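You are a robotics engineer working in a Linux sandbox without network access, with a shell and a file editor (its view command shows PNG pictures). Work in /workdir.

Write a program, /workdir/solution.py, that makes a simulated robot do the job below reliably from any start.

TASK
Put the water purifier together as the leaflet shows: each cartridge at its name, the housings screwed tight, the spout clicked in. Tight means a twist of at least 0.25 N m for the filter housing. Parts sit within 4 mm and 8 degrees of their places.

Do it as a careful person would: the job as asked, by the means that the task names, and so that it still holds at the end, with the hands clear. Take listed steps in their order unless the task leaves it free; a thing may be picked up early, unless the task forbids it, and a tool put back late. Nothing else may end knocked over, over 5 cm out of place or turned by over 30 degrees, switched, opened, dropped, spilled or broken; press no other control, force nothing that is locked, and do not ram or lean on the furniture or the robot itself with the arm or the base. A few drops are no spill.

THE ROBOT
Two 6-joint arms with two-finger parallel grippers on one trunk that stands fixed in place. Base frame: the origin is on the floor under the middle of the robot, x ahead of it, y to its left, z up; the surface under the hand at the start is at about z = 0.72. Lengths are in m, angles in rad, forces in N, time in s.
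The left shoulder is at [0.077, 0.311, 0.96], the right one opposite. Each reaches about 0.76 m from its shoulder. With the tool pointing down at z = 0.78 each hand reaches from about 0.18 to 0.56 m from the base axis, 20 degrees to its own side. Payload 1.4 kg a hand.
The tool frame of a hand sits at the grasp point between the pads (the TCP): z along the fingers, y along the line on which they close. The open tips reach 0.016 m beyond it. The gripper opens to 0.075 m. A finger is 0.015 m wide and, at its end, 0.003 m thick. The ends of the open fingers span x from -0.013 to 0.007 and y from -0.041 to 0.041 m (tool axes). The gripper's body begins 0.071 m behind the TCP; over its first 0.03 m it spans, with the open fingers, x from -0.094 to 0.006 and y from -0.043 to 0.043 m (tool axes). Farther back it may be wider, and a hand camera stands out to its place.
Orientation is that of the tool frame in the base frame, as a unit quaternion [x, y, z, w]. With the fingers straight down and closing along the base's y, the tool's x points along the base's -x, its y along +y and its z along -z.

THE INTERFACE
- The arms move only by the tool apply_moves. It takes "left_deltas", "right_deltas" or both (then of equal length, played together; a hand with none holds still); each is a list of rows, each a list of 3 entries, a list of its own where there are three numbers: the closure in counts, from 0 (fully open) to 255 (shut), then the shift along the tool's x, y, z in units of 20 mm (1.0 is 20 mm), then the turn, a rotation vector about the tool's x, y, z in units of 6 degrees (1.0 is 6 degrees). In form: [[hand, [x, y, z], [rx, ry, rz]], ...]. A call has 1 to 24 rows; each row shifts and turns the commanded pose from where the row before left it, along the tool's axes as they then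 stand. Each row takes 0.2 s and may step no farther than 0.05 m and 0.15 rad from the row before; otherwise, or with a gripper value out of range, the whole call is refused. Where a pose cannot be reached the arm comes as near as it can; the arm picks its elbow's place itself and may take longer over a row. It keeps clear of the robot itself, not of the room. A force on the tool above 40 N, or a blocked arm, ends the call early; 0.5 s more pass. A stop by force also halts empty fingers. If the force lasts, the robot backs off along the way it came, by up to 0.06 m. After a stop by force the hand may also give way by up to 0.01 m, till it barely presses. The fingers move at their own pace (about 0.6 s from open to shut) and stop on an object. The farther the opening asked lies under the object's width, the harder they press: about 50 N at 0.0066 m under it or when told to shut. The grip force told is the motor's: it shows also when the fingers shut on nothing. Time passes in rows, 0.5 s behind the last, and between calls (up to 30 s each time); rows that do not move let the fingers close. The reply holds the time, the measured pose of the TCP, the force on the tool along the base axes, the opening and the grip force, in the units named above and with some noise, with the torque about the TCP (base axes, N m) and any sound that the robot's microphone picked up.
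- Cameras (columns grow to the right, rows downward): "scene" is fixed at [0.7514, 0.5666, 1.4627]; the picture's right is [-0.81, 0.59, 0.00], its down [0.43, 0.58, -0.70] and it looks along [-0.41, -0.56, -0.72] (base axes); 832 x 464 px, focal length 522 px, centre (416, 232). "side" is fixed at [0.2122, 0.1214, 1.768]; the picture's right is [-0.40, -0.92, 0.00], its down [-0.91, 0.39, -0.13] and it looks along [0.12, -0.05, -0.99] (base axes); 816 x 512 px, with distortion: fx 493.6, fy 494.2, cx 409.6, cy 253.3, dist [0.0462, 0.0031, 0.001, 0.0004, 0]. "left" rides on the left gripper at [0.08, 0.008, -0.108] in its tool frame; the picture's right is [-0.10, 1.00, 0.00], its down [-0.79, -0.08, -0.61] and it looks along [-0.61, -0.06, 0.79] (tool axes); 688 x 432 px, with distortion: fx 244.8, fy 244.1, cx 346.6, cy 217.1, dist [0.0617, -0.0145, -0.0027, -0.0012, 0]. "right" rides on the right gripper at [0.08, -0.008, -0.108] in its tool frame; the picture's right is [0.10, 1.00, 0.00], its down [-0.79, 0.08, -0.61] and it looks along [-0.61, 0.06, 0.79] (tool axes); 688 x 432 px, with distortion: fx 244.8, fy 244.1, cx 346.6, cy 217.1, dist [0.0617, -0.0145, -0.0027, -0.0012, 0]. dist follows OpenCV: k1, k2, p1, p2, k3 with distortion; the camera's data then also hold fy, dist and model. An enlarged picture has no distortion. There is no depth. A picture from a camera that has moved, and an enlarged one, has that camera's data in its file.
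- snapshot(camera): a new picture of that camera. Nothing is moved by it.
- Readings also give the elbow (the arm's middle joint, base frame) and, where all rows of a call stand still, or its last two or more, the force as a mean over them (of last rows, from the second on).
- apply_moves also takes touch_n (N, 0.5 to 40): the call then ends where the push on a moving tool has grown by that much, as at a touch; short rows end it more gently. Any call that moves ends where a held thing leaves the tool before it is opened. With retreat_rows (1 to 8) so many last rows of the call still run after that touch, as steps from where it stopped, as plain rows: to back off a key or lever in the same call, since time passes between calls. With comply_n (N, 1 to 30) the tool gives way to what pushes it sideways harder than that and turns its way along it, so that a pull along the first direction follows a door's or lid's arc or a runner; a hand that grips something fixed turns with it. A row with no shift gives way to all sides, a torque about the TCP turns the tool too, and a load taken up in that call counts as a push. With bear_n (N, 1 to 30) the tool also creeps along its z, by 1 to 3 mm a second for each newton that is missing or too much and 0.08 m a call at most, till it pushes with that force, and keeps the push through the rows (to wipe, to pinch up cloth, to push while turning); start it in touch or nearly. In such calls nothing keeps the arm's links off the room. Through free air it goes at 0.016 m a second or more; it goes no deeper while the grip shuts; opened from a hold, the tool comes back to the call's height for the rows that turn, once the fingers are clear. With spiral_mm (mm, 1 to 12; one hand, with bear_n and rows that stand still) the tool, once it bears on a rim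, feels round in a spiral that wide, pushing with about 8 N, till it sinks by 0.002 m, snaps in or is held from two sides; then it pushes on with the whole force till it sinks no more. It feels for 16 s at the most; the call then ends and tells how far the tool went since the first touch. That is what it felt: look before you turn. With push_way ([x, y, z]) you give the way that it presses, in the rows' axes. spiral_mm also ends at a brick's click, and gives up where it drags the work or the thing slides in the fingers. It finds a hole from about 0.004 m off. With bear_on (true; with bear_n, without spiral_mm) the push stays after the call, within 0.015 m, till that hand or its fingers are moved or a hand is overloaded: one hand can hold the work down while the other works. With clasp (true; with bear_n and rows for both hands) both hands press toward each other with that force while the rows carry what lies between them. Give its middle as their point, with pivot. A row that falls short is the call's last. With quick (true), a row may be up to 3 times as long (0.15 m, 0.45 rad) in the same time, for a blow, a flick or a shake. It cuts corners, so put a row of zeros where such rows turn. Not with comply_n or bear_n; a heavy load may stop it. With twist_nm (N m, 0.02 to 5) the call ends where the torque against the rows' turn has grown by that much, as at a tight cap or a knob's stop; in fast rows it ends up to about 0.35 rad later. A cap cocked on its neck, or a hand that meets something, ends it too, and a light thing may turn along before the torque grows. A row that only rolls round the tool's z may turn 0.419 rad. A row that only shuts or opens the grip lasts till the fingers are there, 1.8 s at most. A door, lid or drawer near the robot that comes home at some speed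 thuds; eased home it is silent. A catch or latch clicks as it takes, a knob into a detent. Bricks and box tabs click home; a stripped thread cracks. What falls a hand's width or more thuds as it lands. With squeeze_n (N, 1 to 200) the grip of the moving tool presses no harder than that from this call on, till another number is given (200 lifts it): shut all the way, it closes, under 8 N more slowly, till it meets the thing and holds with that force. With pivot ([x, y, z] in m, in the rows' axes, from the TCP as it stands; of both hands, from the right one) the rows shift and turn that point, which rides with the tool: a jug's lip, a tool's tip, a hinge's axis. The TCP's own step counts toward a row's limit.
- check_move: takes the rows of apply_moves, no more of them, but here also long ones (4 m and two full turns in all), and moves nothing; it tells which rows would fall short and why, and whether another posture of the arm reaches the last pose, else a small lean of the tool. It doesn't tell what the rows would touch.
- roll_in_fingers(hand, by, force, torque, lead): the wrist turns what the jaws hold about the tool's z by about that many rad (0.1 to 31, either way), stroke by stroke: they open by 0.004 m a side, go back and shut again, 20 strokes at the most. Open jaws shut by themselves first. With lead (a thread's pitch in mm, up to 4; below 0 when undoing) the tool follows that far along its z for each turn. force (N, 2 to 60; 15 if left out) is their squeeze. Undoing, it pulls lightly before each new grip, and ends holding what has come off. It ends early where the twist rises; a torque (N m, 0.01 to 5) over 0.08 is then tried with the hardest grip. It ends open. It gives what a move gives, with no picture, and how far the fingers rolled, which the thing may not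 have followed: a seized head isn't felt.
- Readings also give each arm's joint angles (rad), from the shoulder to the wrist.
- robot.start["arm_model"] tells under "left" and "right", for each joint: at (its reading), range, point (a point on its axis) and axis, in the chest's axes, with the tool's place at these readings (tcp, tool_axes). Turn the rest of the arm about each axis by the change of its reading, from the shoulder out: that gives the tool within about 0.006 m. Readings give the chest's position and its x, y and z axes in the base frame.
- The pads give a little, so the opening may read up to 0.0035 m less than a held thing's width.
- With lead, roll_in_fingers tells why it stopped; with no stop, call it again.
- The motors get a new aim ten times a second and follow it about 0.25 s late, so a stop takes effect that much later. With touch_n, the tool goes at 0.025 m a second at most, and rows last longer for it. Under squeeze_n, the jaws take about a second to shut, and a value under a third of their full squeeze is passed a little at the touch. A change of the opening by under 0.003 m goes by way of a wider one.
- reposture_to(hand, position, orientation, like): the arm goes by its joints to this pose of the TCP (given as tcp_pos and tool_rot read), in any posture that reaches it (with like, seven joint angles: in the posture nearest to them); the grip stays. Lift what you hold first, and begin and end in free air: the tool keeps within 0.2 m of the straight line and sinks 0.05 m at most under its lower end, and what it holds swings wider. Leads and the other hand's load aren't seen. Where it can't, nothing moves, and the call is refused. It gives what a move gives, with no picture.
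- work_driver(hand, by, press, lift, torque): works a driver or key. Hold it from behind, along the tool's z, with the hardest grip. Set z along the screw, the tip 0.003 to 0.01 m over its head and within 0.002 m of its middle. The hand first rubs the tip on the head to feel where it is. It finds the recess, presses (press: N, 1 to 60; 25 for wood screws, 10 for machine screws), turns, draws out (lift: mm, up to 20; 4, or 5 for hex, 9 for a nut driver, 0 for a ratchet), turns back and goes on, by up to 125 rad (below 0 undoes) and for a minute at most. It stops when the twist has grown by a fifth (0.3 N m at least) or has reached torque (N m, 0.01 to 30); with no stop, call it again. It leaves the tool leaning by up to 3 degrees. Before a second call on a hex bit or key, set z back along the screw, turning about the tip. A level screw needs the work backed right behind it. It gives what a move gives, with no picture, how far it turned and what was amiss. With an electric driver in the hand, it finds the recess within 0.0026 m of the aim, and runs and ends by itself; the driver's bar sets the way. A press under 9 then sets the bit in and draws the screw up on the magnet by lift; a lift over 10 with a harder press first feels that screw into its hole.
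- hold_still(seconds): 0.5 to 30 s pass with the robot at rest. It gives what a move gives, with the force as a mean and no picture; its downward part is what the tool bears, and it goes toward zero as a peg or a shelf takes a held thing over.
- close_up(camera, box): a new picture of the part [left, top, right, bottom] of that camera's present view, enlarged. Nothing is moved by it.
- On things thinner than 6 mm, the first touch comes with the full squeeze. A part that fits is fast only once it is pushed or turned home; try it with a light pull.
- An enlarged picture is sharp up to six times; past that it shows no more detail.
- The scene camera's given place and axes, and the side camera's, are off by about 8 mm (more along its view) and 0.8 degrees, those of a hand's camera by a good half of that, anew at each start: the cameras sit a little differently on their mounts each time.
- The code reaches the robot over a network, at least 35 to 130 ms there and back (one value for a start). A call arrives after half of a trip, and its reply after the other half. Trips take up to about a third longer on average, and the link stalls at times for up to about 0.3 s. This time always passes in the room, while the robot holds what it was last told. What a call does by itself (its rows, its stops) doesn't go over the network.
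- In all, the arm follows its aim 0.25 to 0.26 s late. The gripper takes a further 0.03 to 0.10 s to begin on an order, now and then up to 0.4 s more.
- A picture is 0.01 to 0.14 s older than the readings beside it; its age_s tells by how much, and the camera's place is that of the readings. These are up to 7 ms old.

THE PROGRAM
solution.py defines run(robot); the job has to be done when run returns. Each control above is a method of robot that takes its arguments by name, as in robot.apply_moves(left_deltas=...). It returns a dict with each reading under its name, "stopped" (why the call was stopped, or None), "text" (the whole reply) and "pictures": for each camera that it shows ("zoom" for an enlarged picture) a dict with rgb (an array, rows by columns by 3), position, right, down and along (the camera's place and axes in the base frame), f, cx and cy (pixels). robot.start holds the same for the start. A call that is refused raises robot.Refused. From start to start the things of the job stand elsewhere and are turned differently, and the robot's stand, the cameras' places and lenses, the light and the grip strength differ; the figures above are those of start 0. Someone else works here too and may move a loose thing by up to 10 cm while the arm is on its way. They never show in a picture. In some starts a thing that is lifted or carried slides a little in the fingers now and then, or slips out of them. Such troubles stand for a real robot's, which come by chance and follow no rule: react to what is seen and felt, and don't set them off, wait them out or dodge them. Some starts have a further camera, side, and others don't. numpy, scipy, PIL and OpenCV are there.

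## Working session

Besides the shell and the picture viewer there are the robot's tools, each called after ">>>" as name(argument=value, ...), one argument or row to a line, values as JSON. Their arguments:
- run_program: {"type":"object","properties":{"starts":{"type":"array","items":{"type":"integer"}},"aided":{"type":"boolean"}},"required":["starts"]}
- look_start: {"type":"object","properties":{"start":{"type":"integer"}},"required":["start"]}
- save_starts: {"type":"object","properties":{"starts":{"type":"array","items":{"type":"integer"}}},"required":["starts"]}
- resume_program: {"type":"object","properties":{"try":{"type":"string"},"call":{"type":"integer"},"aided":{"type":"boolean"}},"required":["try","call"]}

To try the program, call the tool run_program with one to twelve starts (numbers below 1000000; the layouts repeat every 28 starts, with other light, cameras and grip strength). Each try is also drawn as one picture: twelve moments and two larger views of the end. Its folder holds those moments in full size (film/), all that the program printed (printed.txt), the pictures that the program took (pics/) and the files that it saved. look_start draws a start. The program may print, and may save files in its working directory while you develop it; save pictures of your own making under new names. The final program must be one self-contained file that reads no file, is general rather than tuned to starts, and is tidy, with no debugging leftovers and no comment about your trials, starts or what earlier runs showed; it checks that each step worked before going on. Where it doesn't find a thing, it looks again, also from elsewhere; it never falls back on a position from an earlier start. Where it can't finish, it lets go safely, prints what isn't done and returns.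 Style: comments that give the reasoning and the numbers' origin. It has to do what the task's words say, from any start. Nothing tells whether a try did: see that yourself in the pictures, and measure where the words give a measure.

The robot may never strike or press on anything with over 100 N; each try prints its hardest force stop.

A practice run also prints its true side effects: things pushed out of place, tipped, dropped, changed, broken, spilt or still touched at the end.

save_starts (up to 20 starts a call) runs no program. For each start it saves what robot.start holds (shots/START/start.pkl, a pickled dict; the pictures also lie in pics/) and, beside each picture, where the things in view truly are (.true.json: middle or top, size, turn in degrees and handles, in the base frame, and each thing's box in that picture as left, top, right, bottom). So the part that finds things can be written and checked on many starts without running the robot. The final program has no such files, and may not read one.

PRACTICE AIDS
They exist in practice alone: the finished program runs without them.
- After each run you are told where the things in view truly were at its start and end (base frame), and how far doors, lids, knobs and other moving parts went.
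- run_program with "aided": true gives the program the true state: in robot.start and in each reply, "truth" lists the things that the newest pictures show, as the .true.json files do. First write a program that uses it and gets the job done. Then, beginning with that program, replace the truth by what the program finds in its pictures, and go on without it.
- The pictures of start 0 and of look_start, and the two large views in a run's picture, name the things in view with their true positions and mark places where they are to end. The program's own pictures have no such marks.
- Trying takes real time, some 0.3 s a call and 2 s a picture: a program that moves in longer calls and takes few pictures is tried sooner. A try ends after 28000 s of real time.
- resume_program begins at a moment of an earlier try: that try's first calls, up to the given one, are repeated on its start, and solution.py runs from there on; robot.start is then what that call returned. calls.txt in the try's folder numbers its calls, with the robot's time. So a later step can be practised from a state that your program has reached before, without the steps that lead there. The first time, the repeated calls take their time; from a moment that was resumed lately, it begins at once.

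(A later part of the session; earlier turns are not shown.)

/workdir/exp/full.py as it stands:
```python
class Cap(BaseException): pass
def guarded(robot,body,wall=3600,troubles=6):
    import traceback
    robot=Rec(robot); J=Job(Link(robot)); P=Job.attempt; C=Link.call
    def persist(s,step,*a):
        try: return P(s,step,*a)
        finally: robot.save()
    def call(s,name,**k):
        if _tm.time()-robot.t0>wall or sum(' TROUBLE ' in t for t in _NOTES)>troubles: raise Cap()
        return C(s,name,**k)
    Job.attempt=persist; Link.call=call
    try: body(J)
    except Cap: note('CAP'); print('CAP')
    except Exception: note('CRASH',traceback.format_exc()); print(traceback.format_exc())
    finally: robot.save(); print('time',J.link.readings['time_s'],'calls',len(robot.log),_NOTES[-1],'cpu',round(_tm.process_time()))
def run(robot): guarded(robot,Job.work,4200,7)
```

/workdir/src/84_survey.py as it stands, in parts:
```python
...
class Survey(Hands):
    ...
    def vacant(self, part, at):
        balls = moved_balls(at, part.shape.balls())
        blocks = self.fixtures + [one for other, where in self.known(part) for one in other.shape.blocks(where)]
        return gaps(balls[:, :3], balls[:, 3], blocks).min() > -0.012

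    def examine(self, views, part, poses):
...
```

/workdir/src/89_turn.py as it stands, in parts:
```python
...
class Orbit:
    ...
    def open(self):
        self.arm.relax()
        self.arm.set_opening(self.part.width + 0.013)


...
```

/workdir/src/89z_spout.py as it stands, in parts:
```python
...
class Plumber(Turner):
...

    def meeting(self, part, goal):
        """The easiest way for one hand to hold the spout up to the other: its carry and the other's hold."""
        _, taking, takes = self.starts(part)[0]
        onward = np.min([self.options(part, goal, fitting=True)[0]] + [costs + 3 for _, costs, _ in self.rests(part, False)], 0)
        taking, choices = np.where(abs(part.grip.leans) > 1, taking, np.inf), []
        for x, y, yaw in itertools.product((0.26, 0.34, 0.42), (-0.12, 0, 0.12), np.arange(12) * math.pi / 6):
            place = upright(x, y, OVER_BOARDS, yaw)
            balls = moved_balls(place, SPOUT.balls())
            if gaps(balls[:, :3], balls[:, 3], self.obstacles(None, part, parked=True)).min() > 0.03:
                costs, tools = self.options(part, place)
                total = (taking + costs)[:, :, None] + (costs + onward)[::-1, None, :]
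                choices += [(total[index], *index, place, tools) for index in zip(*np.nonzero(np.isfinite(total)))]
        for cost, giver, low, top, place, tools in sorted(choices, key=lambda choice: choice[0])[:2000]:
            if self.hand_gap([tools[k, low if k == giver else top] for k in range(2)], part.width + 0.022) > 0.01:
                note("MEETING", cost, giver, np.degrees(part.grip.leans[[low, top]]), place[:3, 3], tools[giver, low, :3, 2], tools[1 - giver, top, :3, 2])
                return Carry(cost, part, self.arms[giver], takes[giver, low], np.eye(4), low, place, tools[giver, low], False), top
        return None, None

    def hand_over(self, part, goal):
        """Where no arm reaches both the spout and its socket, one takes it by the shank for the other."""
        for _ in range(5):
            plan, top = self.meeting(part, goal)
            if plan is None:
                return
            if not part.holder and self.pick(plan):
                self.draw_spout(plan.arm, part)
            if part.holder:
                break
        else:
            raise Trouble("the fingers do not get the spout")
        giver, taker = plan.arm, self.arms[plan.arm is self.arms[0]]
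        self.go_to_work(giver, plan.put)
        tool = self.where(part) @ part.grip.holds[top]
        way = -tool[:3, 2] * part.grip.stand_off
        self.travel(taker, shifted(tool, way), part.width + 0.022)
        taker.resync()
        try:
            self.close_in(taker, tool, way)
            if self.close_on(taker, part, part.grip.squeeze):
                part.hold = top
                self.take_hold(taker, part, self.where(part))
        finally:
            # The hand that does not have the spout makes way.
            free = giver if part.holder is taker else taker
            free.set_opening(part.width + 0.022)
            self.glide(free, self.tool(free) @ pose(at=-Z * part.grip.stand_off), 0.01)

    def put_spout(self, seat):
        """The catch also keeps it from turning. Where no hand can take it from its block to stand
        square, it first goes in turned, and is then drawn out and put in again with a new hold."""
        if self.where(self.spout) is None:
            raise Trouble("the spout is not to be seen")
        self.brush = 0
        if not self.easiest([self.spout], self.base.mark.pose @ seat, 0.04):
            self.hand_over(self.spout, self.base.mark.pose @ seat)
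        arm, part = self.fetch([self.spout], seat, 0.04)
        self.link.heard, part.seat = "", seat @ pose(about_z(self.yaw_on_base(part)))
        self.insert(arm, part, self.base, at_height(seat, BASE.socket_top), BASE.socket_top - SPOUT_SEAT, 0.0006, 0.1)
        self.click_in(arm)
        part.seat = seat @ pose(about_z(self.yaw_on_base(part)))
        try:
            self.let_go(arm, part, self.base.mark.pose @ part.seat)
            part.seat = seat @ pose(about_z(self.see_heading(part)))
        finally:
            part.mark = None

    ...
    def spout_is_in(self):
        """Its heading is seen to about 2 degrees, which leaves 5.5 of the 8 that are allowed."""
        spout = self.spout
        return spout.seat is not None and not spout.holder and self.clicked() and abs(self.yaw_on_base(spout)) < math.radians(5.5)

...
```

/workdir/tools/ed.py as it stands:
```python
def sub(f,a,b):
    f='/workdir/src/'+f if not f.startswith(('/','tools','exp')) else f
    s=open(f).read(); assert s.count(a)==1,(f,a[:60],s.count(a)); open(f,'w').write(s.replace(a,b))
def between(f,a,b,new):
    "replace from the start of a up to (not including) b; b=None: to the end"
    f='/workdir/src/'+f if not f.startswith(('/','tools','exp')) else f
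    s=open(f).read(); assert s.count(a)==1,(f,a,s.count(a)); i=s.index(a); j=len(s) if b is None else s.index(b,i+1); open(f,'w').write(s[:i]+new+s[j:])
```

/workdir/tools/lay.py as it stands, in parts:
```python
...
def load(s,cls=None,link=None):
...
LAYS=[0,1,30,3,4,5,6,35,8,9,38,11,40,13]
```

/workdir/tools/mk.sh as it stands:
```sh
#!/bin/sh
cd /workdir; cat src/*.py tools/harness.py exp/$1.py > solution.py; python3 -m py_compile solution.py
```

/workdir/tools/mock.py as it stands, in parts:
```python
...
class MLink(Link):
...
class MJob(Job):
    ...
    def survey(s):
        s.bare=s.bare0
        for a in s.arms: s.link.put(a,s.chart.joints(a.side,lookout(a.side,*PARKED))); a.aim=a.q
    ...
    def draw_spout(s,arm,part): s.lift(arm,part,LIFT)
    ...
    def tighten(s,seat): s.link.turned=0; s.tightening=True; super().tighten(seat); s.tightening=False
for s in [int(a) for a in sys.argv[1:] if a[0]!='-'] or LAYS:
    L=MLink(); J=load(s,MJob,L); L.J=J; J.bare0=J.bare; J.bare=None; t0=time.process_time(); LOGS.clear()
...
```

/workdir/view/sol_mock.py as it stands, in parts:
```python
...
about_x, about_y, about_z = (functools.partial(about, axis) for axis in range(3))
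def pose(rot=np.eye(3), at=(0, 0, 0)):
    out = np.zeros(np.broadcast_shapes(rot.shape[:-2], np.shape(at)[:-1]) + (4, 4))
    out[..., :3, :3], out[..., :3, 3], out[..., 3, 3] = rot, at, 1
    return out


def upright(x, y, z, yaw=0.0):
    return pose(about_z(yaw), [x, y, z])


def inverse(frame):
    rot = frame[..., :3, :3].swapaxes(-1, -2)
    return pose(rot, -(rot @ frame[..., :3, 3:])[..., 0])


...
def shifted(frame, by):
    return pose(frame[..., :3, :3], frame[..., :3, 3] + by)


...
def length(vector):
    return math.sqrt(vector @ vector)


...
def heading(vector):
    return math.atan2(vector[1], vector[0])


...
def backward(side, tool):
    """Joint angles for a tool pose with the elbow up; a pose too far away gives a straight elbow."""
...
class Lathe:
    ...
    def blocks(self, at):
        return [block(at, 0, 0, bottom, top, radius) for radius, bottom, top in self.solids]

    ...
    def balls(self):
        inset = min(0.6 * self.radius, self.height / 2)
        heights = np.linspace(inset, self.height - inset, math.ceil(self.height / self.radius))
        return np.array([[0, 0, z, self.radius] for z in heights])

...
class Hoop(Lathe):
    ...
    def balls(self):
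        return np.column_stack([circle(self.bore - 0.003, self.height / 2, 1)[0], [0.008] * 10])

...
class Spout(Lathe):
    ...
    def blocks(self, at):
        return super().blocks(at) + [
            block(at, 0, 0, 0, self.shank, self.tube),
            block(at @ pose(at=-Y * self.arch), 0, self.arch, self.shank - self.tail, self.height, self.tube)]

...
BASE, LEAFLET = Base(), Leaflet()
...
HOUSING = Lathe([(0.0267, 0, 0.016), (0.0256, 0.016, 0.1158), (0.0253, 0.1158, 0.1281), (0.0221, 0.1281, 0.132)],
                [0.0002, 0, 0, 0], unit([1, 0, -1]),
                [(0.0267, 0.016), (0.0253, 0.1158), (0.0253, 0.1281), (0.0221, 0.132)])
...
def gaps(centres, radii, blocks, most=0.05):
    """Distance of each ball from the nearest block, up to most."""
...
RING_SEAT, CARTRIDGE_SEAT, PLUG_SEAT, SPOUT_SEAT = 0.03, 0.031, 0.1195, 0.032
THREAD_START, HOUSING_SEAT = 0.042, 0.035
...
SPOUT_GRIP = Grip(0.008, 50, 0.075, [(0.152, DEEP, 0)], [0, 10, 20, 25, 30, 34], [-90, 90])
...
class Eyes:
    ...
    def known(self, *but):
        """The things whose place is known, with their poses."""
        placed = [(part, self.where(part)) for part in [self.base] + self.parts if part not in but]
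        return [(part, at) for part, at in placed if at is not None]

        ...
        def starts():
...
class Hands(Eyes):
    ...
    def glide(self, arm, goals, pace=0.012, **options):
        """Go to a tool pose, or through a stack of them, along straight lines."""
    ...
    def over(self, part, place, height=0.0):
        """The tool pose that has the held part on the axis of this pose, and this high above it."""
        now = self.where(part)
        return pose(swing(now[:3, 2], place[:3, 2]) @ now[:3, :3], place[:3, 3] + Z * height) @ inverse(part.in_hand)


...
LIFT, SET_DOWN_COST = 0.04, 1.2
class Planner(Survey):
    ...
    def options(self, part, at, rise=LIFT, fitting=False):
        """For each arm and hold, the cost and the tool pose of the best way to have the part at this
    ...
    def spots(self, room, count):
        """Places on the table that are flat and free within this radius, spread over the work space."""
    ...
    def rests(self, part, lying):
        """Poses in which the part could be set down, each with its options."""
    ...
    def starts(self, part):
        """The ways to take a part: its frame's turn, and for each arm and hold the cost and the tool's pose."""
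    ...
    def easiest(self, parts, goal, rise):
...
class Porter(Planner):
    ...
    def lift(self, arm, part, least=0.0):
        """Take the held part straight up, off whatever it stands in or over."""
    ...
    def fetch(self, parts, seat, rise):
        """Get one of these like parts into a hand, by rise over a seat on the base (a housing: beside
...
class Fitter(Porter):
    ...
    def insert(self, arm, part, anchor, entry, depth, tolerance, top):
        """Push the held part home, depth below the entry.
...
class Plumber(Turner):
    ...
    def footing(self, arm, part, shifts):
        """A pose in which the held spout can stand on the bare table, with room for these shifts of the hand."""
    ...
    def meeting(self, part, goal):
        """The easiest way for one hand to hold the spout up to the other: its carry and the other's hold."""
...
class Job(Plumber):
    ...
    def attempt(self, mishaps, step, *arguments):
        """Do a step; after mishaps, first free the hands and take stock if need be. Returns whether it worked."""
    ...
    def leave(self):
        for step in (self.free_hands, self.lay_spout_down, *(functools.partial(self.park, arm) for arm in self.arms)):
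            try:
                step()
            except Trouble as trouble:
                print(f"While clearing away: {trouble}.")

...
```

```bash
cd /workdir; export OMP_NUM_THREADS=1; python3 - <<'E'
import sys; sys.path.insert(0,'tools')
from ed import *
sub('84_survey.py','''        return gaps(balls[:, :3], balls[:, 3], blocks).min() > -0.012
''','''        # A ring is too thin to overlap another by much.
        twin = any(other.shape is part.shape and length((where - at)[:2, 3]) < 0.015 for other, where in self.known(part))
        return not twin and gaps(balls[:, :3], balls[:, 3], blocks).min() > -0.012
''')
E
cat > tools/m20.py <<'E'
import sys; sys.argv=sys.argv[:1]+['-x']
src=open('/workdir/tools/mock.py').read(); exec(src[:src.index('for s in [int(a)')])
for s in LAYS+list(range(14,26)):
    L=MLink(); J=load(s,MJob,L); L.J=J; J.bare0=J.bare; J.survey()
    for p in J.parts[:-1]: p.mark=None
    for h,n in zip(J.housings,BASE.necks): h.seat=upright(*n,HOUSING_SEAT)
    goal=J.base.mark.pose@upright(*BASE.socket,SPOUT_SEAT); at=J.spout.mark.pose
    c=J.starts(J.spout)[0][1][1,12:]; d=J.easiest([J.spout],goal,.04); m=J.meeting(J.spout,goal)[0]
    J.spout.hold=7; J.spout.holder=J.arms[1]; J.spout.in_hand=inverse(SPOUT_GRIP.holds[7]); J.spout.mark=None
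    try: f=J.footing(J.arms[1],J.spout,(0,Z*.07))[:2,3]
    except Trouble: f=None
    print(s,at[:2,3],round(np.degrees(heading(at[:3,0]))),'side',np.flatnonzero(np.isfinite(c)),'direct',d and round(d.cost,1),'meet',m and round(m.cost,1),len(J.spots(.04,12)),f)
    if s==15:
        q=backward(-1,at@SPOUT_GRIP.holds[48:]); print(np.column_stack([np.degrees(np.arctan2((at@SPOUT_GRIP.holds[48:])[:,1,2],(at@SPOUT_GRIP.holds[48:])[:,0,2])),q])[17:])
E
python3 tools/m20.py
```

```text
0 [ 0.32 -0.35] -95 side [33 34 69 70] direct 3.1 meet None 12 [ 0.32 -0.45]
1 [ 0.39 -0.49] -81 side [16 17 29 30 52 53 65 66] direct 1.2 meet 7.9 12 [ 0.33 -0.28]
30 [ 0.4  -0.46] -106 side [19 20 32 33 55 56 68 69] direct 3.2 meet 7.7 12 [ 0.32 -0.14]
3 [ 0.38 -0.36] -103 side [20 21 22 33 34 56 57 58 69 70] direct 4.1 meet 5.4 12 [ 0.4  -0.28]
4 [ 0.28 -0.55] -79 side [14 15 27 28 50 51 52 63 64] direct 1.1 meet None 12 [ 0.39 -0.44]
5 [ 0.37 -0.36] -107 side [21 22 33 34 35 56 57 58 69 70 71] direct 2.8 meet 2.2 12 [ 0.35 -0.07]
6 [ 0.39 -0.33] -88 side [19 20 32 33 55 56 57 68 69 70] direct 1.0 meet 8.2 12 [ 0.33 -0.44]
35 [ 0.32 -0.44] -84 side [18 29 30 31 52 53 54 65 66 67] direct 1.1 meet None 8 [0.3 0. ]
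8 [ 0.36 -0.32] -96 side [20 21 22 33 34 56 57 58 68 69 70 71] direct 1.0 meet 5.3 12 [ 0.39 -0.43]
9 [ 0.44 -0.47] -71 side [16 29 52 65 66] direct 3.1 meet 5.6 12 [ 0.39 -0.22]
38 [ 0.28 -0.32] -103 side [ 0 20 35 36 56 71] direct 3.2 meet 5.2 12 [ 0.36 -0.11]
11 [ 0.28 -0.49] -93 side [18 28 29 30 51 54 64 65 66 67] direct 1.1 meet None 8 [ 0.3  -0.07]
40 [ 0.31 -0.44] -115 side [20 21 32 33 34 55 56 57 68 69 70] direct 1.0 meet None 12 [ 0.36 -0.08]
13 [ 0.29 -0.45] -74 side [15 16 17 28 29 50 51 52 53 64 65 66] direct 2.8 meet 2.4 12 [ 0.5  -0.22]
14 [ 0.48 -0.5 ] -73 side [16 52 65 66] direct 3.0 meet 6.6 12 [ 0.39 -0.31]
15 [ 0.39 -0.4 ] -86 side [18 19 31 32 54 55 67 68] direct 14.8 meet 3.2 12 [ 0.35 -0.12]
[[-95.95   0.19   1.04   1.7    1.12   2.71  -0.78]
 [-85.95   0.21   0.9    1.97   0.67   2.8   -1.13]
 [-75.96   0.21   0.78   2.28  -0.02   2.83  -1.66]
 [-65.98   0.2    0.78   2.54  -0.78   2.77  -2.19]
 [-56.01   0.16   0.89   2.69  -1.37   2.62  -2.55]
 [-46.06   0.09   1.03   2.77  -1.77   2.41  -2.77]
 [-36.11  -0.01   1.15   2.83  -2.04   2.16  -2.92]
 [-26.17  -0.16   1.23   2.85  -2.21   1.86  -3.04]
 [-16.24  -0.33   1.26   2.86  -2.26   1.53   3.14]
 [ -6.31  -0.49   1.22   2.85  -2.19   1.21   3.03]
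 [  3.62  -0.63   1.13   2.81  -2.     0.91   2.91]
 [ 13.55  -0.73   1.01   2.75  -1.71   0.67   2.75]
 [ 23.48  -0.79   0.88   2.66  -1.27   0.47   2.5 ]
 [ 33.41  -0.82   0.78   2.49  -0.64   0.34   2.09]
 [ 43.35  -0.83   0.81   2.2    0.17   0.3    1.52]
 [ 53.3   -0.82   0.95   1.89   0.82   0.35   1.01]
 [ 63.26  -0.79   1.09   1.62   1.23   0.44   0.7 ]
 [ 73.22  -0.76   1.2    1.39   1.51   0.55   0.51]
 [ 83.2   -0.72   1.32   1.16   1.73   0.67   0.39]]
16 [ 0.32 -0.48] -87 side [16 17 18 29 30 52 53 54 65 66 67] direct 7.5 meet 13.6 12 [ 0.4  -0.18]
17 [ 0.36 -0.5 ] -85 side [16 17 29 30 52 53 65 66] direct 1.1 meet None 12 [ 0.31 -0.07]
18 [ 0.24 -0.44] -99 side [16 17 31 32 52 53 54 67 68] direct 1.2 meet 5.3 12 [ 0.42 -0.26]
19 [ 0.41 -0.33] -95 side [20 21 33 34 56 57 69 70] direct 8.5 meet 7.5 12 [ 0.33 -0.06]
20 [ 0.5  -0.31] -86 side [20 33 56 69] direct None meet 2.0 12 [ 0.35 -0.38]
21 [ 0.27 -0.39] -84 side [17 18 31 52 53 54 67 68] direct 1.3 meet 6.5 12 [ 0.31 -0.18]
22 [ 0.35 -0.55] -72 side [14 15 27 28 50 51 63 64] direct 1.1 meet None 12 [ 0.38 -0.32]
23 [ 0.33 -0.38] -100 side [19 20 21 32 33 55 56 57 68 69 70] direct 1.0 meet None 12 [ 0.3  -0.06]
24 [ 0.41 -0.48] -101 side [19 32 54 55 68] direct 1.0 meet None 12 [ 0.37 -0.18]
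25 [ 0.37 -0.44] -107 side [19 20 32 33 55 56 57 68 69 70] direct 7.0 meet None 12 [ 0.35 -0.11]
```

```bash
cd /workdir; export OMP_NUM_THREADS=1; python3 - <<'E'
import sys; sys.path.insert(0,'tools')
from ed import *
f='89z_spout.py'
between(f,'    def meeting(self, part, goal):','        taking, choices =','''    def meeting(self, part, goal):
        """Where no arm does well at both the spout's block and its socket, one holds the spout up to
        the other. Returns its carry and the other's hold, or None if that is no easier."""
        self.brush = 0
        direct = self.easiest([part], goal, LIFT)
        limit = direct.cost - 2 if direct else np.inf
        if limit < 6:
            return None
        _, taking, takes = self.starts(part)[0]
        final = self.options(part, goal, fitting=True)[0]
        onward = np.min([final] + [costs + SET_DOWN_COST + (costs + final).min() for _, costs, _ in self.rests(part, False)], 0)
''')
sub(f,'zip(*np.nonzero(np.isfinite(total)))]','zip(*np.nonzero(total < limit))]')
between(f,'        return None, None','        giver, taker =','''        return None

    def hand_over(self, plan, top):
        """Pass the spout on, unless it stands otherwise than was thought or the fingers miss it."""
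        part = plan.part
        if not part.holder:
            if not self.pick(plan):
                return
            self.draw_spout(plan.arm, part)
''')
between(f,'''        self.brush = 0
        if not self.easiest([self.spout]''','        arm, part = self.fetch([self.spout]','''        for _ in range(5):
            meeting = self.meeting(self.spout, self.base.mark.pose @ seat)
            if not meeting:
                break
            self.hand_over(*meeting)
''')
sub(f,'self.fetch([self.spout], seat, 0.04)','self.fetch([self.spout], seat, LIFT)')
E
python3 tools/mock.py 15 19 20 -v | grep "MEETING\|PLAN spout\|cpu\|together\|Not done"
cat > exp/slip.py <<'E'
def body(J):
    J.attempt(0,J.survey)
    for n in BASE.necks: J.fixtures+=HOUSING.blocks(J.base.mark.pose@upright(*n,HOUSING_SEAT))
    seat=upright(*BASE.socket,SPOUT_SEAT)
    hand=J.meeting(J.spout,J.base.mark.pose@seat) is not None
    P=Job.pick; D=Job.draw_spout; count=[0]; last=J.base.mark.pose[1,3]
    def pick(s,plan):
        if count[0]==0 and not hand:
            # take it as it hangs after a slip
            hold=SPOUT_GRIP.holds[plan.hold]; pinch=Z*.152
            ih=inverse(hold)@pose(about_x(0.29),pinch)@pose(at=-pinch-Z*.026)
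            plan=plan._replace(take=inverse(shifted(ih,X*.005)))
        return P(s,plan)
    def draw(s,arm,part):
        if count[0]==0 and not hand:
            leant=upright(*part.origin[:3, 3], heading(part.origin[:3, 0])) @ pose(about_x(-0.01) @ about_y(-0.007))
            s.glide(arm,s.over(part,leant),.002); s.lift(arm,part,.07); part.in_hand=part.grasp=inverse(SPOUT_GRIP.holds[part.hold])
        else: D(s,arm,part)
        count[0]+=1
    Job.pick=pick; Job.draw_spout=draw; m=0
    for k in range(4):
        if not J.spout_is_in(): m=0 if J.attempt(m,J.put_spout,seat) else m+1
    print('in',J.spout_is_in())
    if J.spout_is_in() and last<-0.1:
        J.fetch([J.spout],seat,LIFT)
    J.leave()
    for t in _NOTES:
        if any(w in t for w in ('TRACE','SLIDE','MEET','PLAN','YAW','TROUBLE')): print(t)
def run(robot): guarded(robot,body,1500,4)
E
cat exp/full.py exp/slip.py > exp/slip2.py; sh tools/mk.sh slip2
```

```text
MEETING 3.196 1 [-76.  25.] [ 0.26  -0.12   0.785] [-0.168  0.956 -0.242] [-0.211 -0.366 -0.906]
PLAN spout 0.7887 left 25 True [0.48  0.041 0.752] 0 1 0
The purifier is put together.
15 cpu 17 time 1132 rows 3732 calls 472 pics 111
PLAN spout 8.51 right 25 False [ 0.487 -0.041  0.752] 20 1 0
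PLAN spout 3.375 left 30 True [ 0.487 -0.041  0.752] 0 1 0
The purifier is put together.
19 cpu 28 time 1146 rows 3767 calls 477 pics 117
MEETING 2.042 1 [-72.  20.] [0.34  0.    0.785] [-0.325  0.894 -0.309] [ 0.342  0.    -0.94 ]
PLAN spout 0.2556 left 20 True [0.53  0.211 0.752] 0 1 0
The purifier is put together.
20 cpu 15 time 1135 rows 3779 calls 462 pics 111
```

>>> run_program(
  starts=[20,15,19,24,22,6],
)

```text
start 20: the program ran to its end; ended at 178 s after 74 calls; force stops 0; side effects: none; picture: runs/037_start20/film.png
truly, at the start (base frame, m): purifier base middle [0.569, 0.078, 0.745], turned 94.0 degrees; seal ring middle [0.426, 0.309, 0.738], turned -89.0 degrees; sediment cartridge middle [0.511, 0.458, 0.778], turned 32.0 degrees; end plug middle [0.377, 0.075, 0.733], turned 180.0 degrees; seal ring middle [0.516, 0.311, 0.738], turned -89.0 degrees; carbon cartridge middle [0.618, 0.453, 0.778], turned -39.0 degrees; end plug middle [0.423, 0.212, 0.733], turned 101.0 degrees; seal ring middle [0.606, 0.313, 0.738], turned -89.0 degrees; mineral cartridge middle [0.325, 0.452, 0.77], turned 130.0 degrees; end plug middle [0.359, 0.202, 0.733], turned -176.0 degrees; filter housing middle [0.382, -0.119, 0.786], turned -11.0 degrees; filter housing middle [0.436, -0.128, 0.751], turned -148.0 degrees; filter housing middle [0.651, -0.198, 0.794], turned 56.0 degrees; purifier spout middle [0.455, -0.323, 0.834], turned -88.0 degrees; post cap middle [0.405, 0.782, 0.737], turned -90.0 degrees; side rail middle [0.54, 0.661, 0.742], turned 0.0 degrees
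truly, at the end (base frame, m): purifier base middle [0.569, 0.078, 0.745], turned 94.0 degrees; seal ring middle [0.426, 0.309, 0.738], turned -89.0 degrees; sediment cartridge middle [0.511, 0.458, 0.778], turned 32.0 degrees; end plug middle [0.377, 0.075, 0.733], turned 180.0 degrees; seal ring middle [0.516, 0.311, 0.738], turned -89.0 degrees; carbon cartridge middle [0.618, 0.453, 0.778], turned -39.0 degrees; end plug middle [0.423, 0.212, 0.733], turned 101.0 degrees; seal ring middle [0.606, 0.313, 0.738], turned -89.0 degrees; mineral cartridge middle [0.325, 0.452, 0.77], turned 130.0 degrees; end plug middle [0.359, 0.202, 0.733], turned -176.0 degrees; filter housing middle [0.382, -0.119, 0.786], turned -11.0 degrees; filter housing middle [0.436, -0.128, 0.751], turned -148.0 degrees; filter housing middle [0.651, -0.198, 0.794], turned 56.0 degrees; purifier spout middle [0.455, -0.323, 0.834], turned -88.0 degrees; cartridge board middle [0.515, 0.375, 0.731], turned -89.0 degrees; tea packet middle [0.53, -0.54, 0.731], turned -82.0 degrees
Mishap: no hand can take the spout to its place.
Mishap: no hand can take the spout to its place.
Mishap: no hand can take the spout to its place.
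Mishap: no hand can take the spout to its place.
in False
25 TROUBLE no hand can take the spout to its place
25 TROUBLE no hand can take the spout to its place
52 TROUBLE no hand can take the spout to its place
73 TROUBLE no hand can take the spout to its place
time 178.3 calls 75 74 wall 184 robot 95 cpu 69

start 15: the program ran to its end; ended at 303 s after 155 calls; force stops 0; side effects: none; picture: runs/037_start15/film.png
truly, at the start (base frame, m): purifier base middle [0.546, -0.068, 0.745], turned 105.0 degrees; seal ring middle [0.351, 0.226, 0.738], turned -96.0 degrees; sediment cartridge middle [0.469, 0.376, 0.778], turned -123.0 degrees; end plug middle [0.409, -0.054, 0.733], turned 139.0 degrees; seal ring middle [0.44, 0.217, 0.738], turned -96.0 degrees; carbon cartridge middle [0.674, 0.308, 0.77], turned 26.0 degrees; end plug middle [0.406, 0.052, 0.733], turned -105.0 degrees; seal ring middle [0.53, 0.207, 0.738], turned -96.0 degrees; mineral cartridge middle [0.369, 0.38, 0.778], turned 16.0 degrees; end plug middle [0.446, 0.125, 0.733], turned 41.0 degrees; filter housing middle [0.372, -0.314, 0.794], turned -86.0 degrees; filter housing middle [0.536, -0.362, 0.794], turned 144.0 degrees; filter housing middle [0.65, -0.322, 0.786], turned -131.0 degrees; purifier spout middle [0.371, -0.405, 0.834], turned -86.0 degrees; side rail middle [0.49, 0.561, 0.742], turned 0.0 degrees; side rail middle [0.49, 0.615, 0.742], turned 0.0 degrees
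truly, at the end (base frame, m): purifier base middle [0.546, -0.068, 0.745], turned 105.0 degrees; seal ring middle [0.351, 0.226, 0.738], turned -96.0 degrees; sediment cartridge middle [0.469, 0.376, 0.778], turned -123.0 degrees; end plug middle [0.409, -0.054, 0.733], turned 139.0 degrees; seal ring middle [0.44, 0.217, 0.738], turned -96.0 degrees; carbon cartridge middle [0.674, 0.308, 0.77], turned 26.0 degrees; end plug middle [0.406, 0.052, 0.733], turned -105.0 degrees; seal ring middle [0.53, 0.207, 0.738], turned -96.0 degrees; mineral cartridge middle [0.369, 0.38, 0.778], turned 16.0 degrees; end plug middle [0.446, 0.125, 0.733], turned 41.0 degrees; filter housing middle [0.372, -0.314, 0.794], turned -86.0 degrees; filter housing middle [0.536, -0.362, 0.794], turned 144.0 degrees; filter housing middle [0.65, -0.322, 0.786], turned -131.0 degrees; purifier spout middle [0.508, 0.048, 0.853], turned 104.0 degrees; housing board middle [0.464, -0.347, 0.736], turned -86.0 degrees; cartridge board middle [0.447, 0.28, 0.731], turned -96.0 degrees
Mishap: the spout has slipped in the fingers.
in True
20 PLAN spout 14.68 right 34 False [0.48  0.041 0.752] -110 1 0
35 TROUBLE the spout has slipped in the fingers
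40 TRACE [[ 47.4   1.  180.8] [ 51.9   1.2 180. ] [ 18.7   2.3 149.5] [ 60.    0.  159.8] [ 41.5   1.1 180.7]] (0.66 0.66 0.68 0.65 0.65) [ -1.   59.  -27.5]
45 SLIDE 2 [11.8  5.4  9.9] [4.9 3.  2.5] 0.0088 4
46 SLIDE 4 [3.4 0.7 1.4] [0.2 0.1 6.5] 0.009 5
51 TRACE [[102.   -0.4 109. ] [101.4  -0.5 107.9] [100.3  -0.3 112.4] [100.4  -0.4 112.6] [101.4  -0.5 108.1]] (0.8 0.78 0.77 0.76 0.77) [  0.4 -26.4   1.5]
55 SLIDE 2 [2.2 2.  1.4] [-2.8 -1.7  2.1] 0.0088 6.3
59 PLAN spout 15.66 right 34 False [0.48  0.041 0.752] -110 1 0
106 SPOUT YAW [-112.  -111.4 -105.5] -111.4
106 PLAN spout 7.143 left 34 True [0.48  0.041 0.752] 0 1 0
154 SPOUT YAW [-1.  -0.2 -0.5] -0.5114
time 303.1 calls 156 155 wall 276 robot 192 cpu 58

start 19: the program ran to its end; ended at 328 s after 201 calls; force stops 0; side effects: none; picture: runs/037_start19/film.png
truly, at the start (base frame, m): purifier base middle [0.539, 0.089, 0.745], turned -128.0 degrees; seal ring middle [0.435, 0.306, 0.738], turned -90.0 degrees; sediment cartridge middle [0.514, 0.452, 0.778], turned 76.0 degrees; end plug middle [0.483, 0.51, 0.733], turned 114.0 degrees; seal ring middle [0.525, 0.306, 0.738], turned -90.0 degrees; carbon cartridge middle [0.648, 0.45, 0.778], turned 75.0 degrees; end plug middle [0.581, 0.413, 0.741], turned -6.0 degrees; seal ring middle [0.615, 0.306, 0.738], turned -90.0 degrees; mineral cartridge middle [0.404, 0.427, 0.778], turned -15.0 degrees; end plug middle [0.36, 0.341, 0.733], turned -23.0 degrees; filter housing middle [0.435, -0.116, 0.786], turned 10.0 degrees; filter housing middle [0.487, -0.292, 0.794], turned 82.0 degrees; filter housing middle [0.641, -0.115, 0.746], turned 164.0 degrees; purifier spout middle [0.401, -0.316, 0.834], turned -93.0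 degrees; post cap middle [0.405, 0.782, 0.737], turned -90.0 degrees; corner post middle [0.405, 0.845, 0.793], turned -90.0 degrees
truly, at the end (base frame, m): purifier base middle [0.537, 0.092, 0.745], turned -129.0 degrees; seal ring middle [0.435, 0.306, 0.738], turned -90.0 degrees; sediment cartridge middle [0.514, 0.452, 0.778], turned 76.0 degrees; end plug middle [0.483, 0.51, 0.733], turned 114.0 degrees; seal ring middle [0.525, 0.306, 0.738], turned -90.0 degrees; carbon cartridge middle [0.648, 0.45, 0.778], turned 75.0 degrees; end plug middle [0.581, 0.413, 0.741], turned -6.0 degrees; seal ring middle [0.615, 0.306, 0.738], turned -90.0 degrees; mineral cartridge middle [0.404, 0.427, 0.778], turned -15.0 degrees; end plug middle [0.36, 0.341, 0.733], turned -23.0 degrees; filter housing middle [0.435, -0.116, 0.786], turned 10.0 degrees; filter housing middle [0.489, -0.288, 0.794], turned 75.0 degrees; filter housing middle [0.641, -0.115, 0.746], turned 164.0 degrees; purifier spout middle [0.465, -0.006, 0.853], turned -129.0 degrees; housing board middle [0.502, -0.271, 0.736], turned -93.0 degrees; cartridge board middle [0.525, 0.37, 0.731], turned -90.0 degrees
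Mishap: the spout has slipped in the fingers.
in True
33 PLAN spout 8.531 right 25 False [ 0.487 -0.042  0.752] 20 1 0
47 TROUBLE the spout has slipped in the fingers
52 TRACE [[ 21.7  -0.2 187.3] [ 25.7   0.1 177.8] [ 29.   -0.  171.1] [ 27.1   0.3 173.3] [ 25.1  -0.1 177. ]] (0.78 0.75 0.74 0.74 0.72) [  0.1  48.9 -21.6]
56 SLIDE 2 [12.7 -4.6 11.3] [ 4.2 -0.8  6. ] 0.0088 5.5
57 SLIDE 4 [ 5.9 -2.3  4.7] [0.1 0.1 7.8] 0.0089 6.5
58 SLIDE 6 [-3.4  0.9 -3.1] [0.3 1.2 7.7] 0.0089 6.4
62 PLAN spout 9.267 right 25 False [ 0.487 -0.042  0.752] 30 1 0
133 SPOUT YAW [30.2 30.9 29.7] 30.18
133 PLAN spout 3.822 left 30 True [ 0.487 -0.042  0.752] 0 1 0
199 SPOUT YAW [0.9 0.4 5.9] 0.9459
time 327.9 calls 202 201 wall 291 robot 208 cpu 54

start 24: the program ran to its end; ended at 177 s after 95 calls; force stops 0; side effects: none; picture: runs/037_start24/film.png
truly, at the start (base frame, m): purifier base middle [0.502, -0.063, 0.745], turned -88.0 degrees; seal ring middle [0.349, 0.138, 0.738], turned -89.0 degrees; sediment cartridge middle [0.394, 0.276, 0.778], turned 170.0 degrees; end plug middle [0.368, -0.045, 0.733], turned -102.0 degrees; seal ring middle [0.439, 0.14, 0.738], turned -89.0 degrees; carbon cartridge middle [0.639, 0.344, 0.738], turned 124.0 degrees; end plug middle [0.451, 0.348, 0.733], turned -100.0 degrees; seal ring middle [0.529, 0.142, 0.738], turned -89.0 degrees; mineral cartridge middle [0.362, 0.348, 0.77], turned -135.0 degrees; end plug middle [0.354, 0.022, 0.733], turned 39.0 degrees; filter housing middle [0.357, -0.257, 0.786], turned -147.0 degrees; filter housing middle [0.528, -0.428, 0.794], turned -85.0 degrees; filter housing middle [0.575, -0.267, 0.786], turned -69.0 degrees; purifier spout middle [0.407, -0.465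, 0.834], turned -99.0 degrees; post cap middle [0.355, 0.632, 0.737], turned -90.0 degrees; corner post middle [0.355, 0.695, 0.793], turned -90.0 degrees
truly, at the end (base frame, m): purifier base middle [0.502, -0.063, 0.745], turned -88.0 degrees; seal ring middle [0.349, 0.138, 0.738], turned -89.0 degrees; sediment cartridge middle [0.394, 0.276, 0.778], turned 170.0 degrees; end plug middle [0.368, -0.045, 0.733], turned -102.0 degrees; seal ring middle [0.439, 0.14, 0.738], turned -89.0 degrees; carbon cartridge middle [0.639, 0.344, 0.738], turned 124.0 degrees; end plug middle [0.451, 0.348, 0.733], turned -100.0 degrees; seal ring middle [0.529, 0.142, 0.738], turned -89.0 degrees; mineral cartridge middle [0.362, 0.348, 0.77], turned -135.0 degrees; end plug middle [0.354, 0.022, 0.733], turned 39.0 degrees; filter housing middle [0.357, -0.257, 0.786], turned -147.0 degrees; filter housing middle [0.528, -0.428, 0.794], turned -85.0 degrees; filter housing middle [0.575, -0.267, 0.786], turned -69.0 degrees; purifier spout middle [0.512, -0.184, 0.853], turned -90.0 degrees; side rail middle [0.49, 0.511, 0.742], turned 0.0 degrees; housing board middle [0.511, -0.431, 0.736], turned -99.0 degrees
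Mishap: the spout has slipped in the fingers.
in True
27 PLAN spout 1.023 right 25 True [ 0.524 -0.195  0.752] 0 1 0
43 TROUBLE the spout has slipped in the fingers
48 TRACE [[ 25.1   1.2 178.3] [ 19.2   1.4 166.7] [ 25.4   1.2 171.7] [ 32.7   1.1 169. ] [ 22.4   1.5 178.5]] (0.73 0.74 0.67 0.74 0.66) [ -1.2  46.3 -16.9]
52 SLIDE 2 [10.3  6.9 10.8] [3.3 2.2 5.7] 0.0088 4.8
53 SLIDE 4 [4.7 2.3 3.1] [-0.1  1.3  6.5] 0.0089 5.6
54 SLIDE 6 [-3.4 -1.8 -1. ] [-0.2  0.2  7. ] 0.0088 6
58 PLAN spout 1.824 right 25 True [ 0.524 -0.195  0.752] 0 1 0
94 SPOUT YAW [-0.7 -2.2 -0.8] -0.8128
time 176.5 calls 96 95 wall 158 robot 110 cpu 31

start 22: the program ran to its end; ended at 209 s after 110 calls; force stops 0; side effects: none; picture: runs/037_start22/film.png
truly, at the start (base frame, m): purifier base middle [0.395, -0.13, 0.745], turned -90.0 degrees; seal ring middle [0.299, 0.074, 0.738], turned -84.0 degrees; sediment cartridge middle [0.308, 0.296, 0.77], turned -53.0 degrees; end plug middle [0.219, 0.228, 0.733], turned 69.0 degrees; seal ring middle [0.389, 0.083, 0.738], turned -84.0 degrees; carbon cartridge middle [0.503, 0.247, 0.778], turned -127.0 degrees; end plug middle [0.296, -0.164, 0.733], turned -146.0 degrees; seal ring middle [0.478, 0.092, 0.738], turned -84.0 degrees; mineral cartridge middle [0.197, 0.139, 0.737], turned 96.0 degrees; end plug middle [0.487, -0.019, 0.733], turned -40.0 degrees; filter housing middle [0.295, -0.305, 0.786], turned 86.0 degrees; filter housing middle [0.433, -0.466, 0.794], turned 8.0 degrees; filter housing middle [0.504, -0.307, 0.786], turned 7.0 degrees; purifier spout middle [0.322, -0.564, 0.834], turned -73.0 degrees; cartridge board middle [0.383, 0.147, 0.731], turned -84.0 degrees; housing board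 middle [0.401, -0.488, 0.736], turned -73.0 degrees
truly, at the end (base frame, m): purifier base middle [0.395, -0.13, 0.745], turned -90.0 degrees; seal ring middle [0.296, 0.086, 0.738], turned -98.0 degrees; sediment cartridge middle [0.308, 0.296, 0.77], turned -53.0 degrees; end plug middle [0.219, 0.228, 0.733], turned 69.0 degrees; seal ring middle [0.389, 0.083, 0.738], turned -84.0 degrees; carbon cartridge middle [0.503, 0.247, 0.778], turned -127.0 degrees; end plug middle [0.296, -0.164, 0.733], turned -146.0 degrees; seal ring middle [0.478, 0.092, 0.738], turned -84.0 degrees; mineral cartridge middle [0.197, 0.139, 0.737], turned 96.0 degrees; end plug middle [0.487, -0.019, 0.733], turned -40.0 degrees; filter housing middle [0.295, -0.305, 0.786], turned 86.0 degrees; filter housing middle [0.433, -0.466, 0.794], turned 8.0 degrees; filter housing middle [0.504, -0.307, 0.786], turned 7.0 degrees; purifier spout middle [0.274, 0.005, 0.741], turned -39.0 degrees; side rail middle [0.39, 0.461, 0.742], turned 0.0 degrees; side rail middle [0.39, 0.515, 0.742], turned 0.0 degrees
Mishap: the spout has slipped in the fingers.
in True
20 PLAN spout 1.109 right 25 True [ 0.425 -0.242  0.752] 0 1 0
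35 TROUBLE the spout has slipped in the fingers
40 TRACE [[ 21.7  -0.3 179.1] [ 21.8  -0.  184.6] [ 27.7   0.2 165.2] [ 25.1   0.1 169.7] [ 31.9  -0.2 153.6]] (0.77 0.73 0.74 0.73 0.72) [ -0.1  45.8 -15. ]
44 SLIDE 2 [0.6 3.  3.3] [2.1 2.6 3.4] 0.009 2.9
45 SLIDE 4 [-0.7 -0.5 -3.2] [-1.1  0.3  5. ] 0.0091 3.7
49 PLAN spout 1.819 right 25 True [ 0.425 -0.242  0.752] 0 1 0
83 SPOUT YAW [-0.6 -1.8 -0.5] -0.631
83 PLAN spout 1.097 right 25 True [ 0.425 -0.242  0.752] 0 1 0
100 TRACE [[ 61.3  -0.3 138.7] [ 61.4  -0.3 138.2] [ 61.3  -0.4 139.7] [ 59.4  -0.1 142.4] [ 62.7  -0.4 137.2]] (0.9 0.84 0.82 0.81 0.79) [ 0.3 -0.1 -2.2]
104 SLIDE 2 [1.2 2.8 1.1] [-0.3  1.2 -2. ] 0.0087 5.5
time 208.8 calls 111 110 wall 198 robot 139 cpu 36

start 6: the program ran to its end; ended at 211 s after 122 calls; force stops 0; side effects: none; picture: runs/037_start6/film.png
truly, at the start (base frame, m): purifier base middle [0.468, 0.067, 0.745], turned -90.0 degrees; seal ring middle [0.377, 0.275, 0.738], turned -89.0 degrees; sediment cartridge middle [0.452, 0.495, 0.77], turned 42.0 degrees; end plug middle [0.247, 0.293, 0.733], turned 101.0 degrees; seal ring middle [0.467, 0.277, 0.738], turned -89.0 degrees; carbon cartridge middle [0.548, 0.506, 0.77], turned 141.0 degrees; end plug middle [0.579, 0.157, 0.733], turned -110.0 degrees; seal ring middle [0.557, 0.279, 0.738], turned -89.0 degrees; mineral cartridge middle [0.269, 0.425, 0.77], turned -68.0 degrees; end plug middle [0.304, 0.516, 0.733], turned -122.0 degrees; filter housing middle [0.244, -0.18, 0.786], turned 117.0 degrees; filter housing middle [0.338, -0.118, 0.786], turned 17.0 degrees; filter housing middle [0.463, -0.28, 0.794], turned 176.0 degrees; purifier spout middle [0.38, -0.334, 0.834], turned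 -88.0 degrees; cartridge board middle [0.466, 0.341, 0.731], turned -89.0 degrees; housing board middle [0.477, -0.281, 0.736], turned -88.0 degrees
truly, at the end (base frame, m): purifier base middle [0.467, 0.067, 0.745], turned -91.0 degrees; seal ring middle [0.377, 0.275, 0.738], turned -89.0 degrees; sediment cartridge middle [0.452, 0.495, 0.77], turned 42.0 degrees; end plug middle [0.247, 0.293, 0.733], turned 101.0 degrees; seal ring middle [0.467, 0.277, 0.738], turned -89.0 degrees; carbon cartridge middle [0.548, 0.506, 0.77], turned 141.0 degrees; end plug middle [0.579, 0.157, 0.733], turned -110.0 degrees; seal ring middle [0.557, 0.279, 0.738], turned -89.0 degrees; mineral cartridge middle [0.269, 0.425, 0.77], turned -68.0 degrees; end plug middle [0.304, 0.516, 0.733], turned -122.0 degrees; filter housing middle [0.244, -0.18, 0.786], turned 117.0 degrees; filter housing middle [0.338, -0.118, 0.786], turned 17.0 degrees; filter housing middle [0.463, -0.28, 0.794], turned 176.0 degrees; purifier spout middle [0.473, -0.054, 0.853], turned -91.0 degrees; cartridge board middle [0.466, 0.341, 0.731], turned -89.0 degrees; tea packet middle [0.43, -0.54, 0.731], turned -82.0 degrees
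Mishap: the spout has slipped in the fingers.
in True
25 PLAN spout 1.042 right 25 True [ 0.49  -0.056  0.752] 0 1 0
39 TROUBLE the spout has slipped in the fingers
44 TRACE [[ 26.3   1.  172.1] [ 23.6   0.6 178.6] [ 30.7   0.8 164.8] [ 28.7   0.7 167. ] [ 24.2   0.9 178.7]] (0.8 0.79 0.76 0.75 0.73) [ -1.   45.7 -17.7]
48 SLIDE 2 [10.  -4.3  9.1] [ 4.  -1.2  3.7] 0.009 4.6
49 SLIDE 4 [ 4.7 -2.5  3.4] [0.3 1.6 6. ] 0.0088 5.6
50 SLIDE 6 [-2.9  1.4 -4.2] [0.3 0.3 6.7] 0.0088 5.6
54 PLAN spout 1.856 right 25 True [ 0.49  -0.056  0.752] 0 1 0
121 SPOUT YAW [ 0.502 -0.376 -0.101] -0.1008
time 211.1 calls 123 122 wall 198 robot 141 cpu 32
```

```bash
cd /workdir; rm -rf src_bak_038; cp -r src src_bak_038; sh tools/mk.sh full; df -h /workdir | tail -1
```

```text
/dev/vda        252G  4.7G   77G   6% /
```

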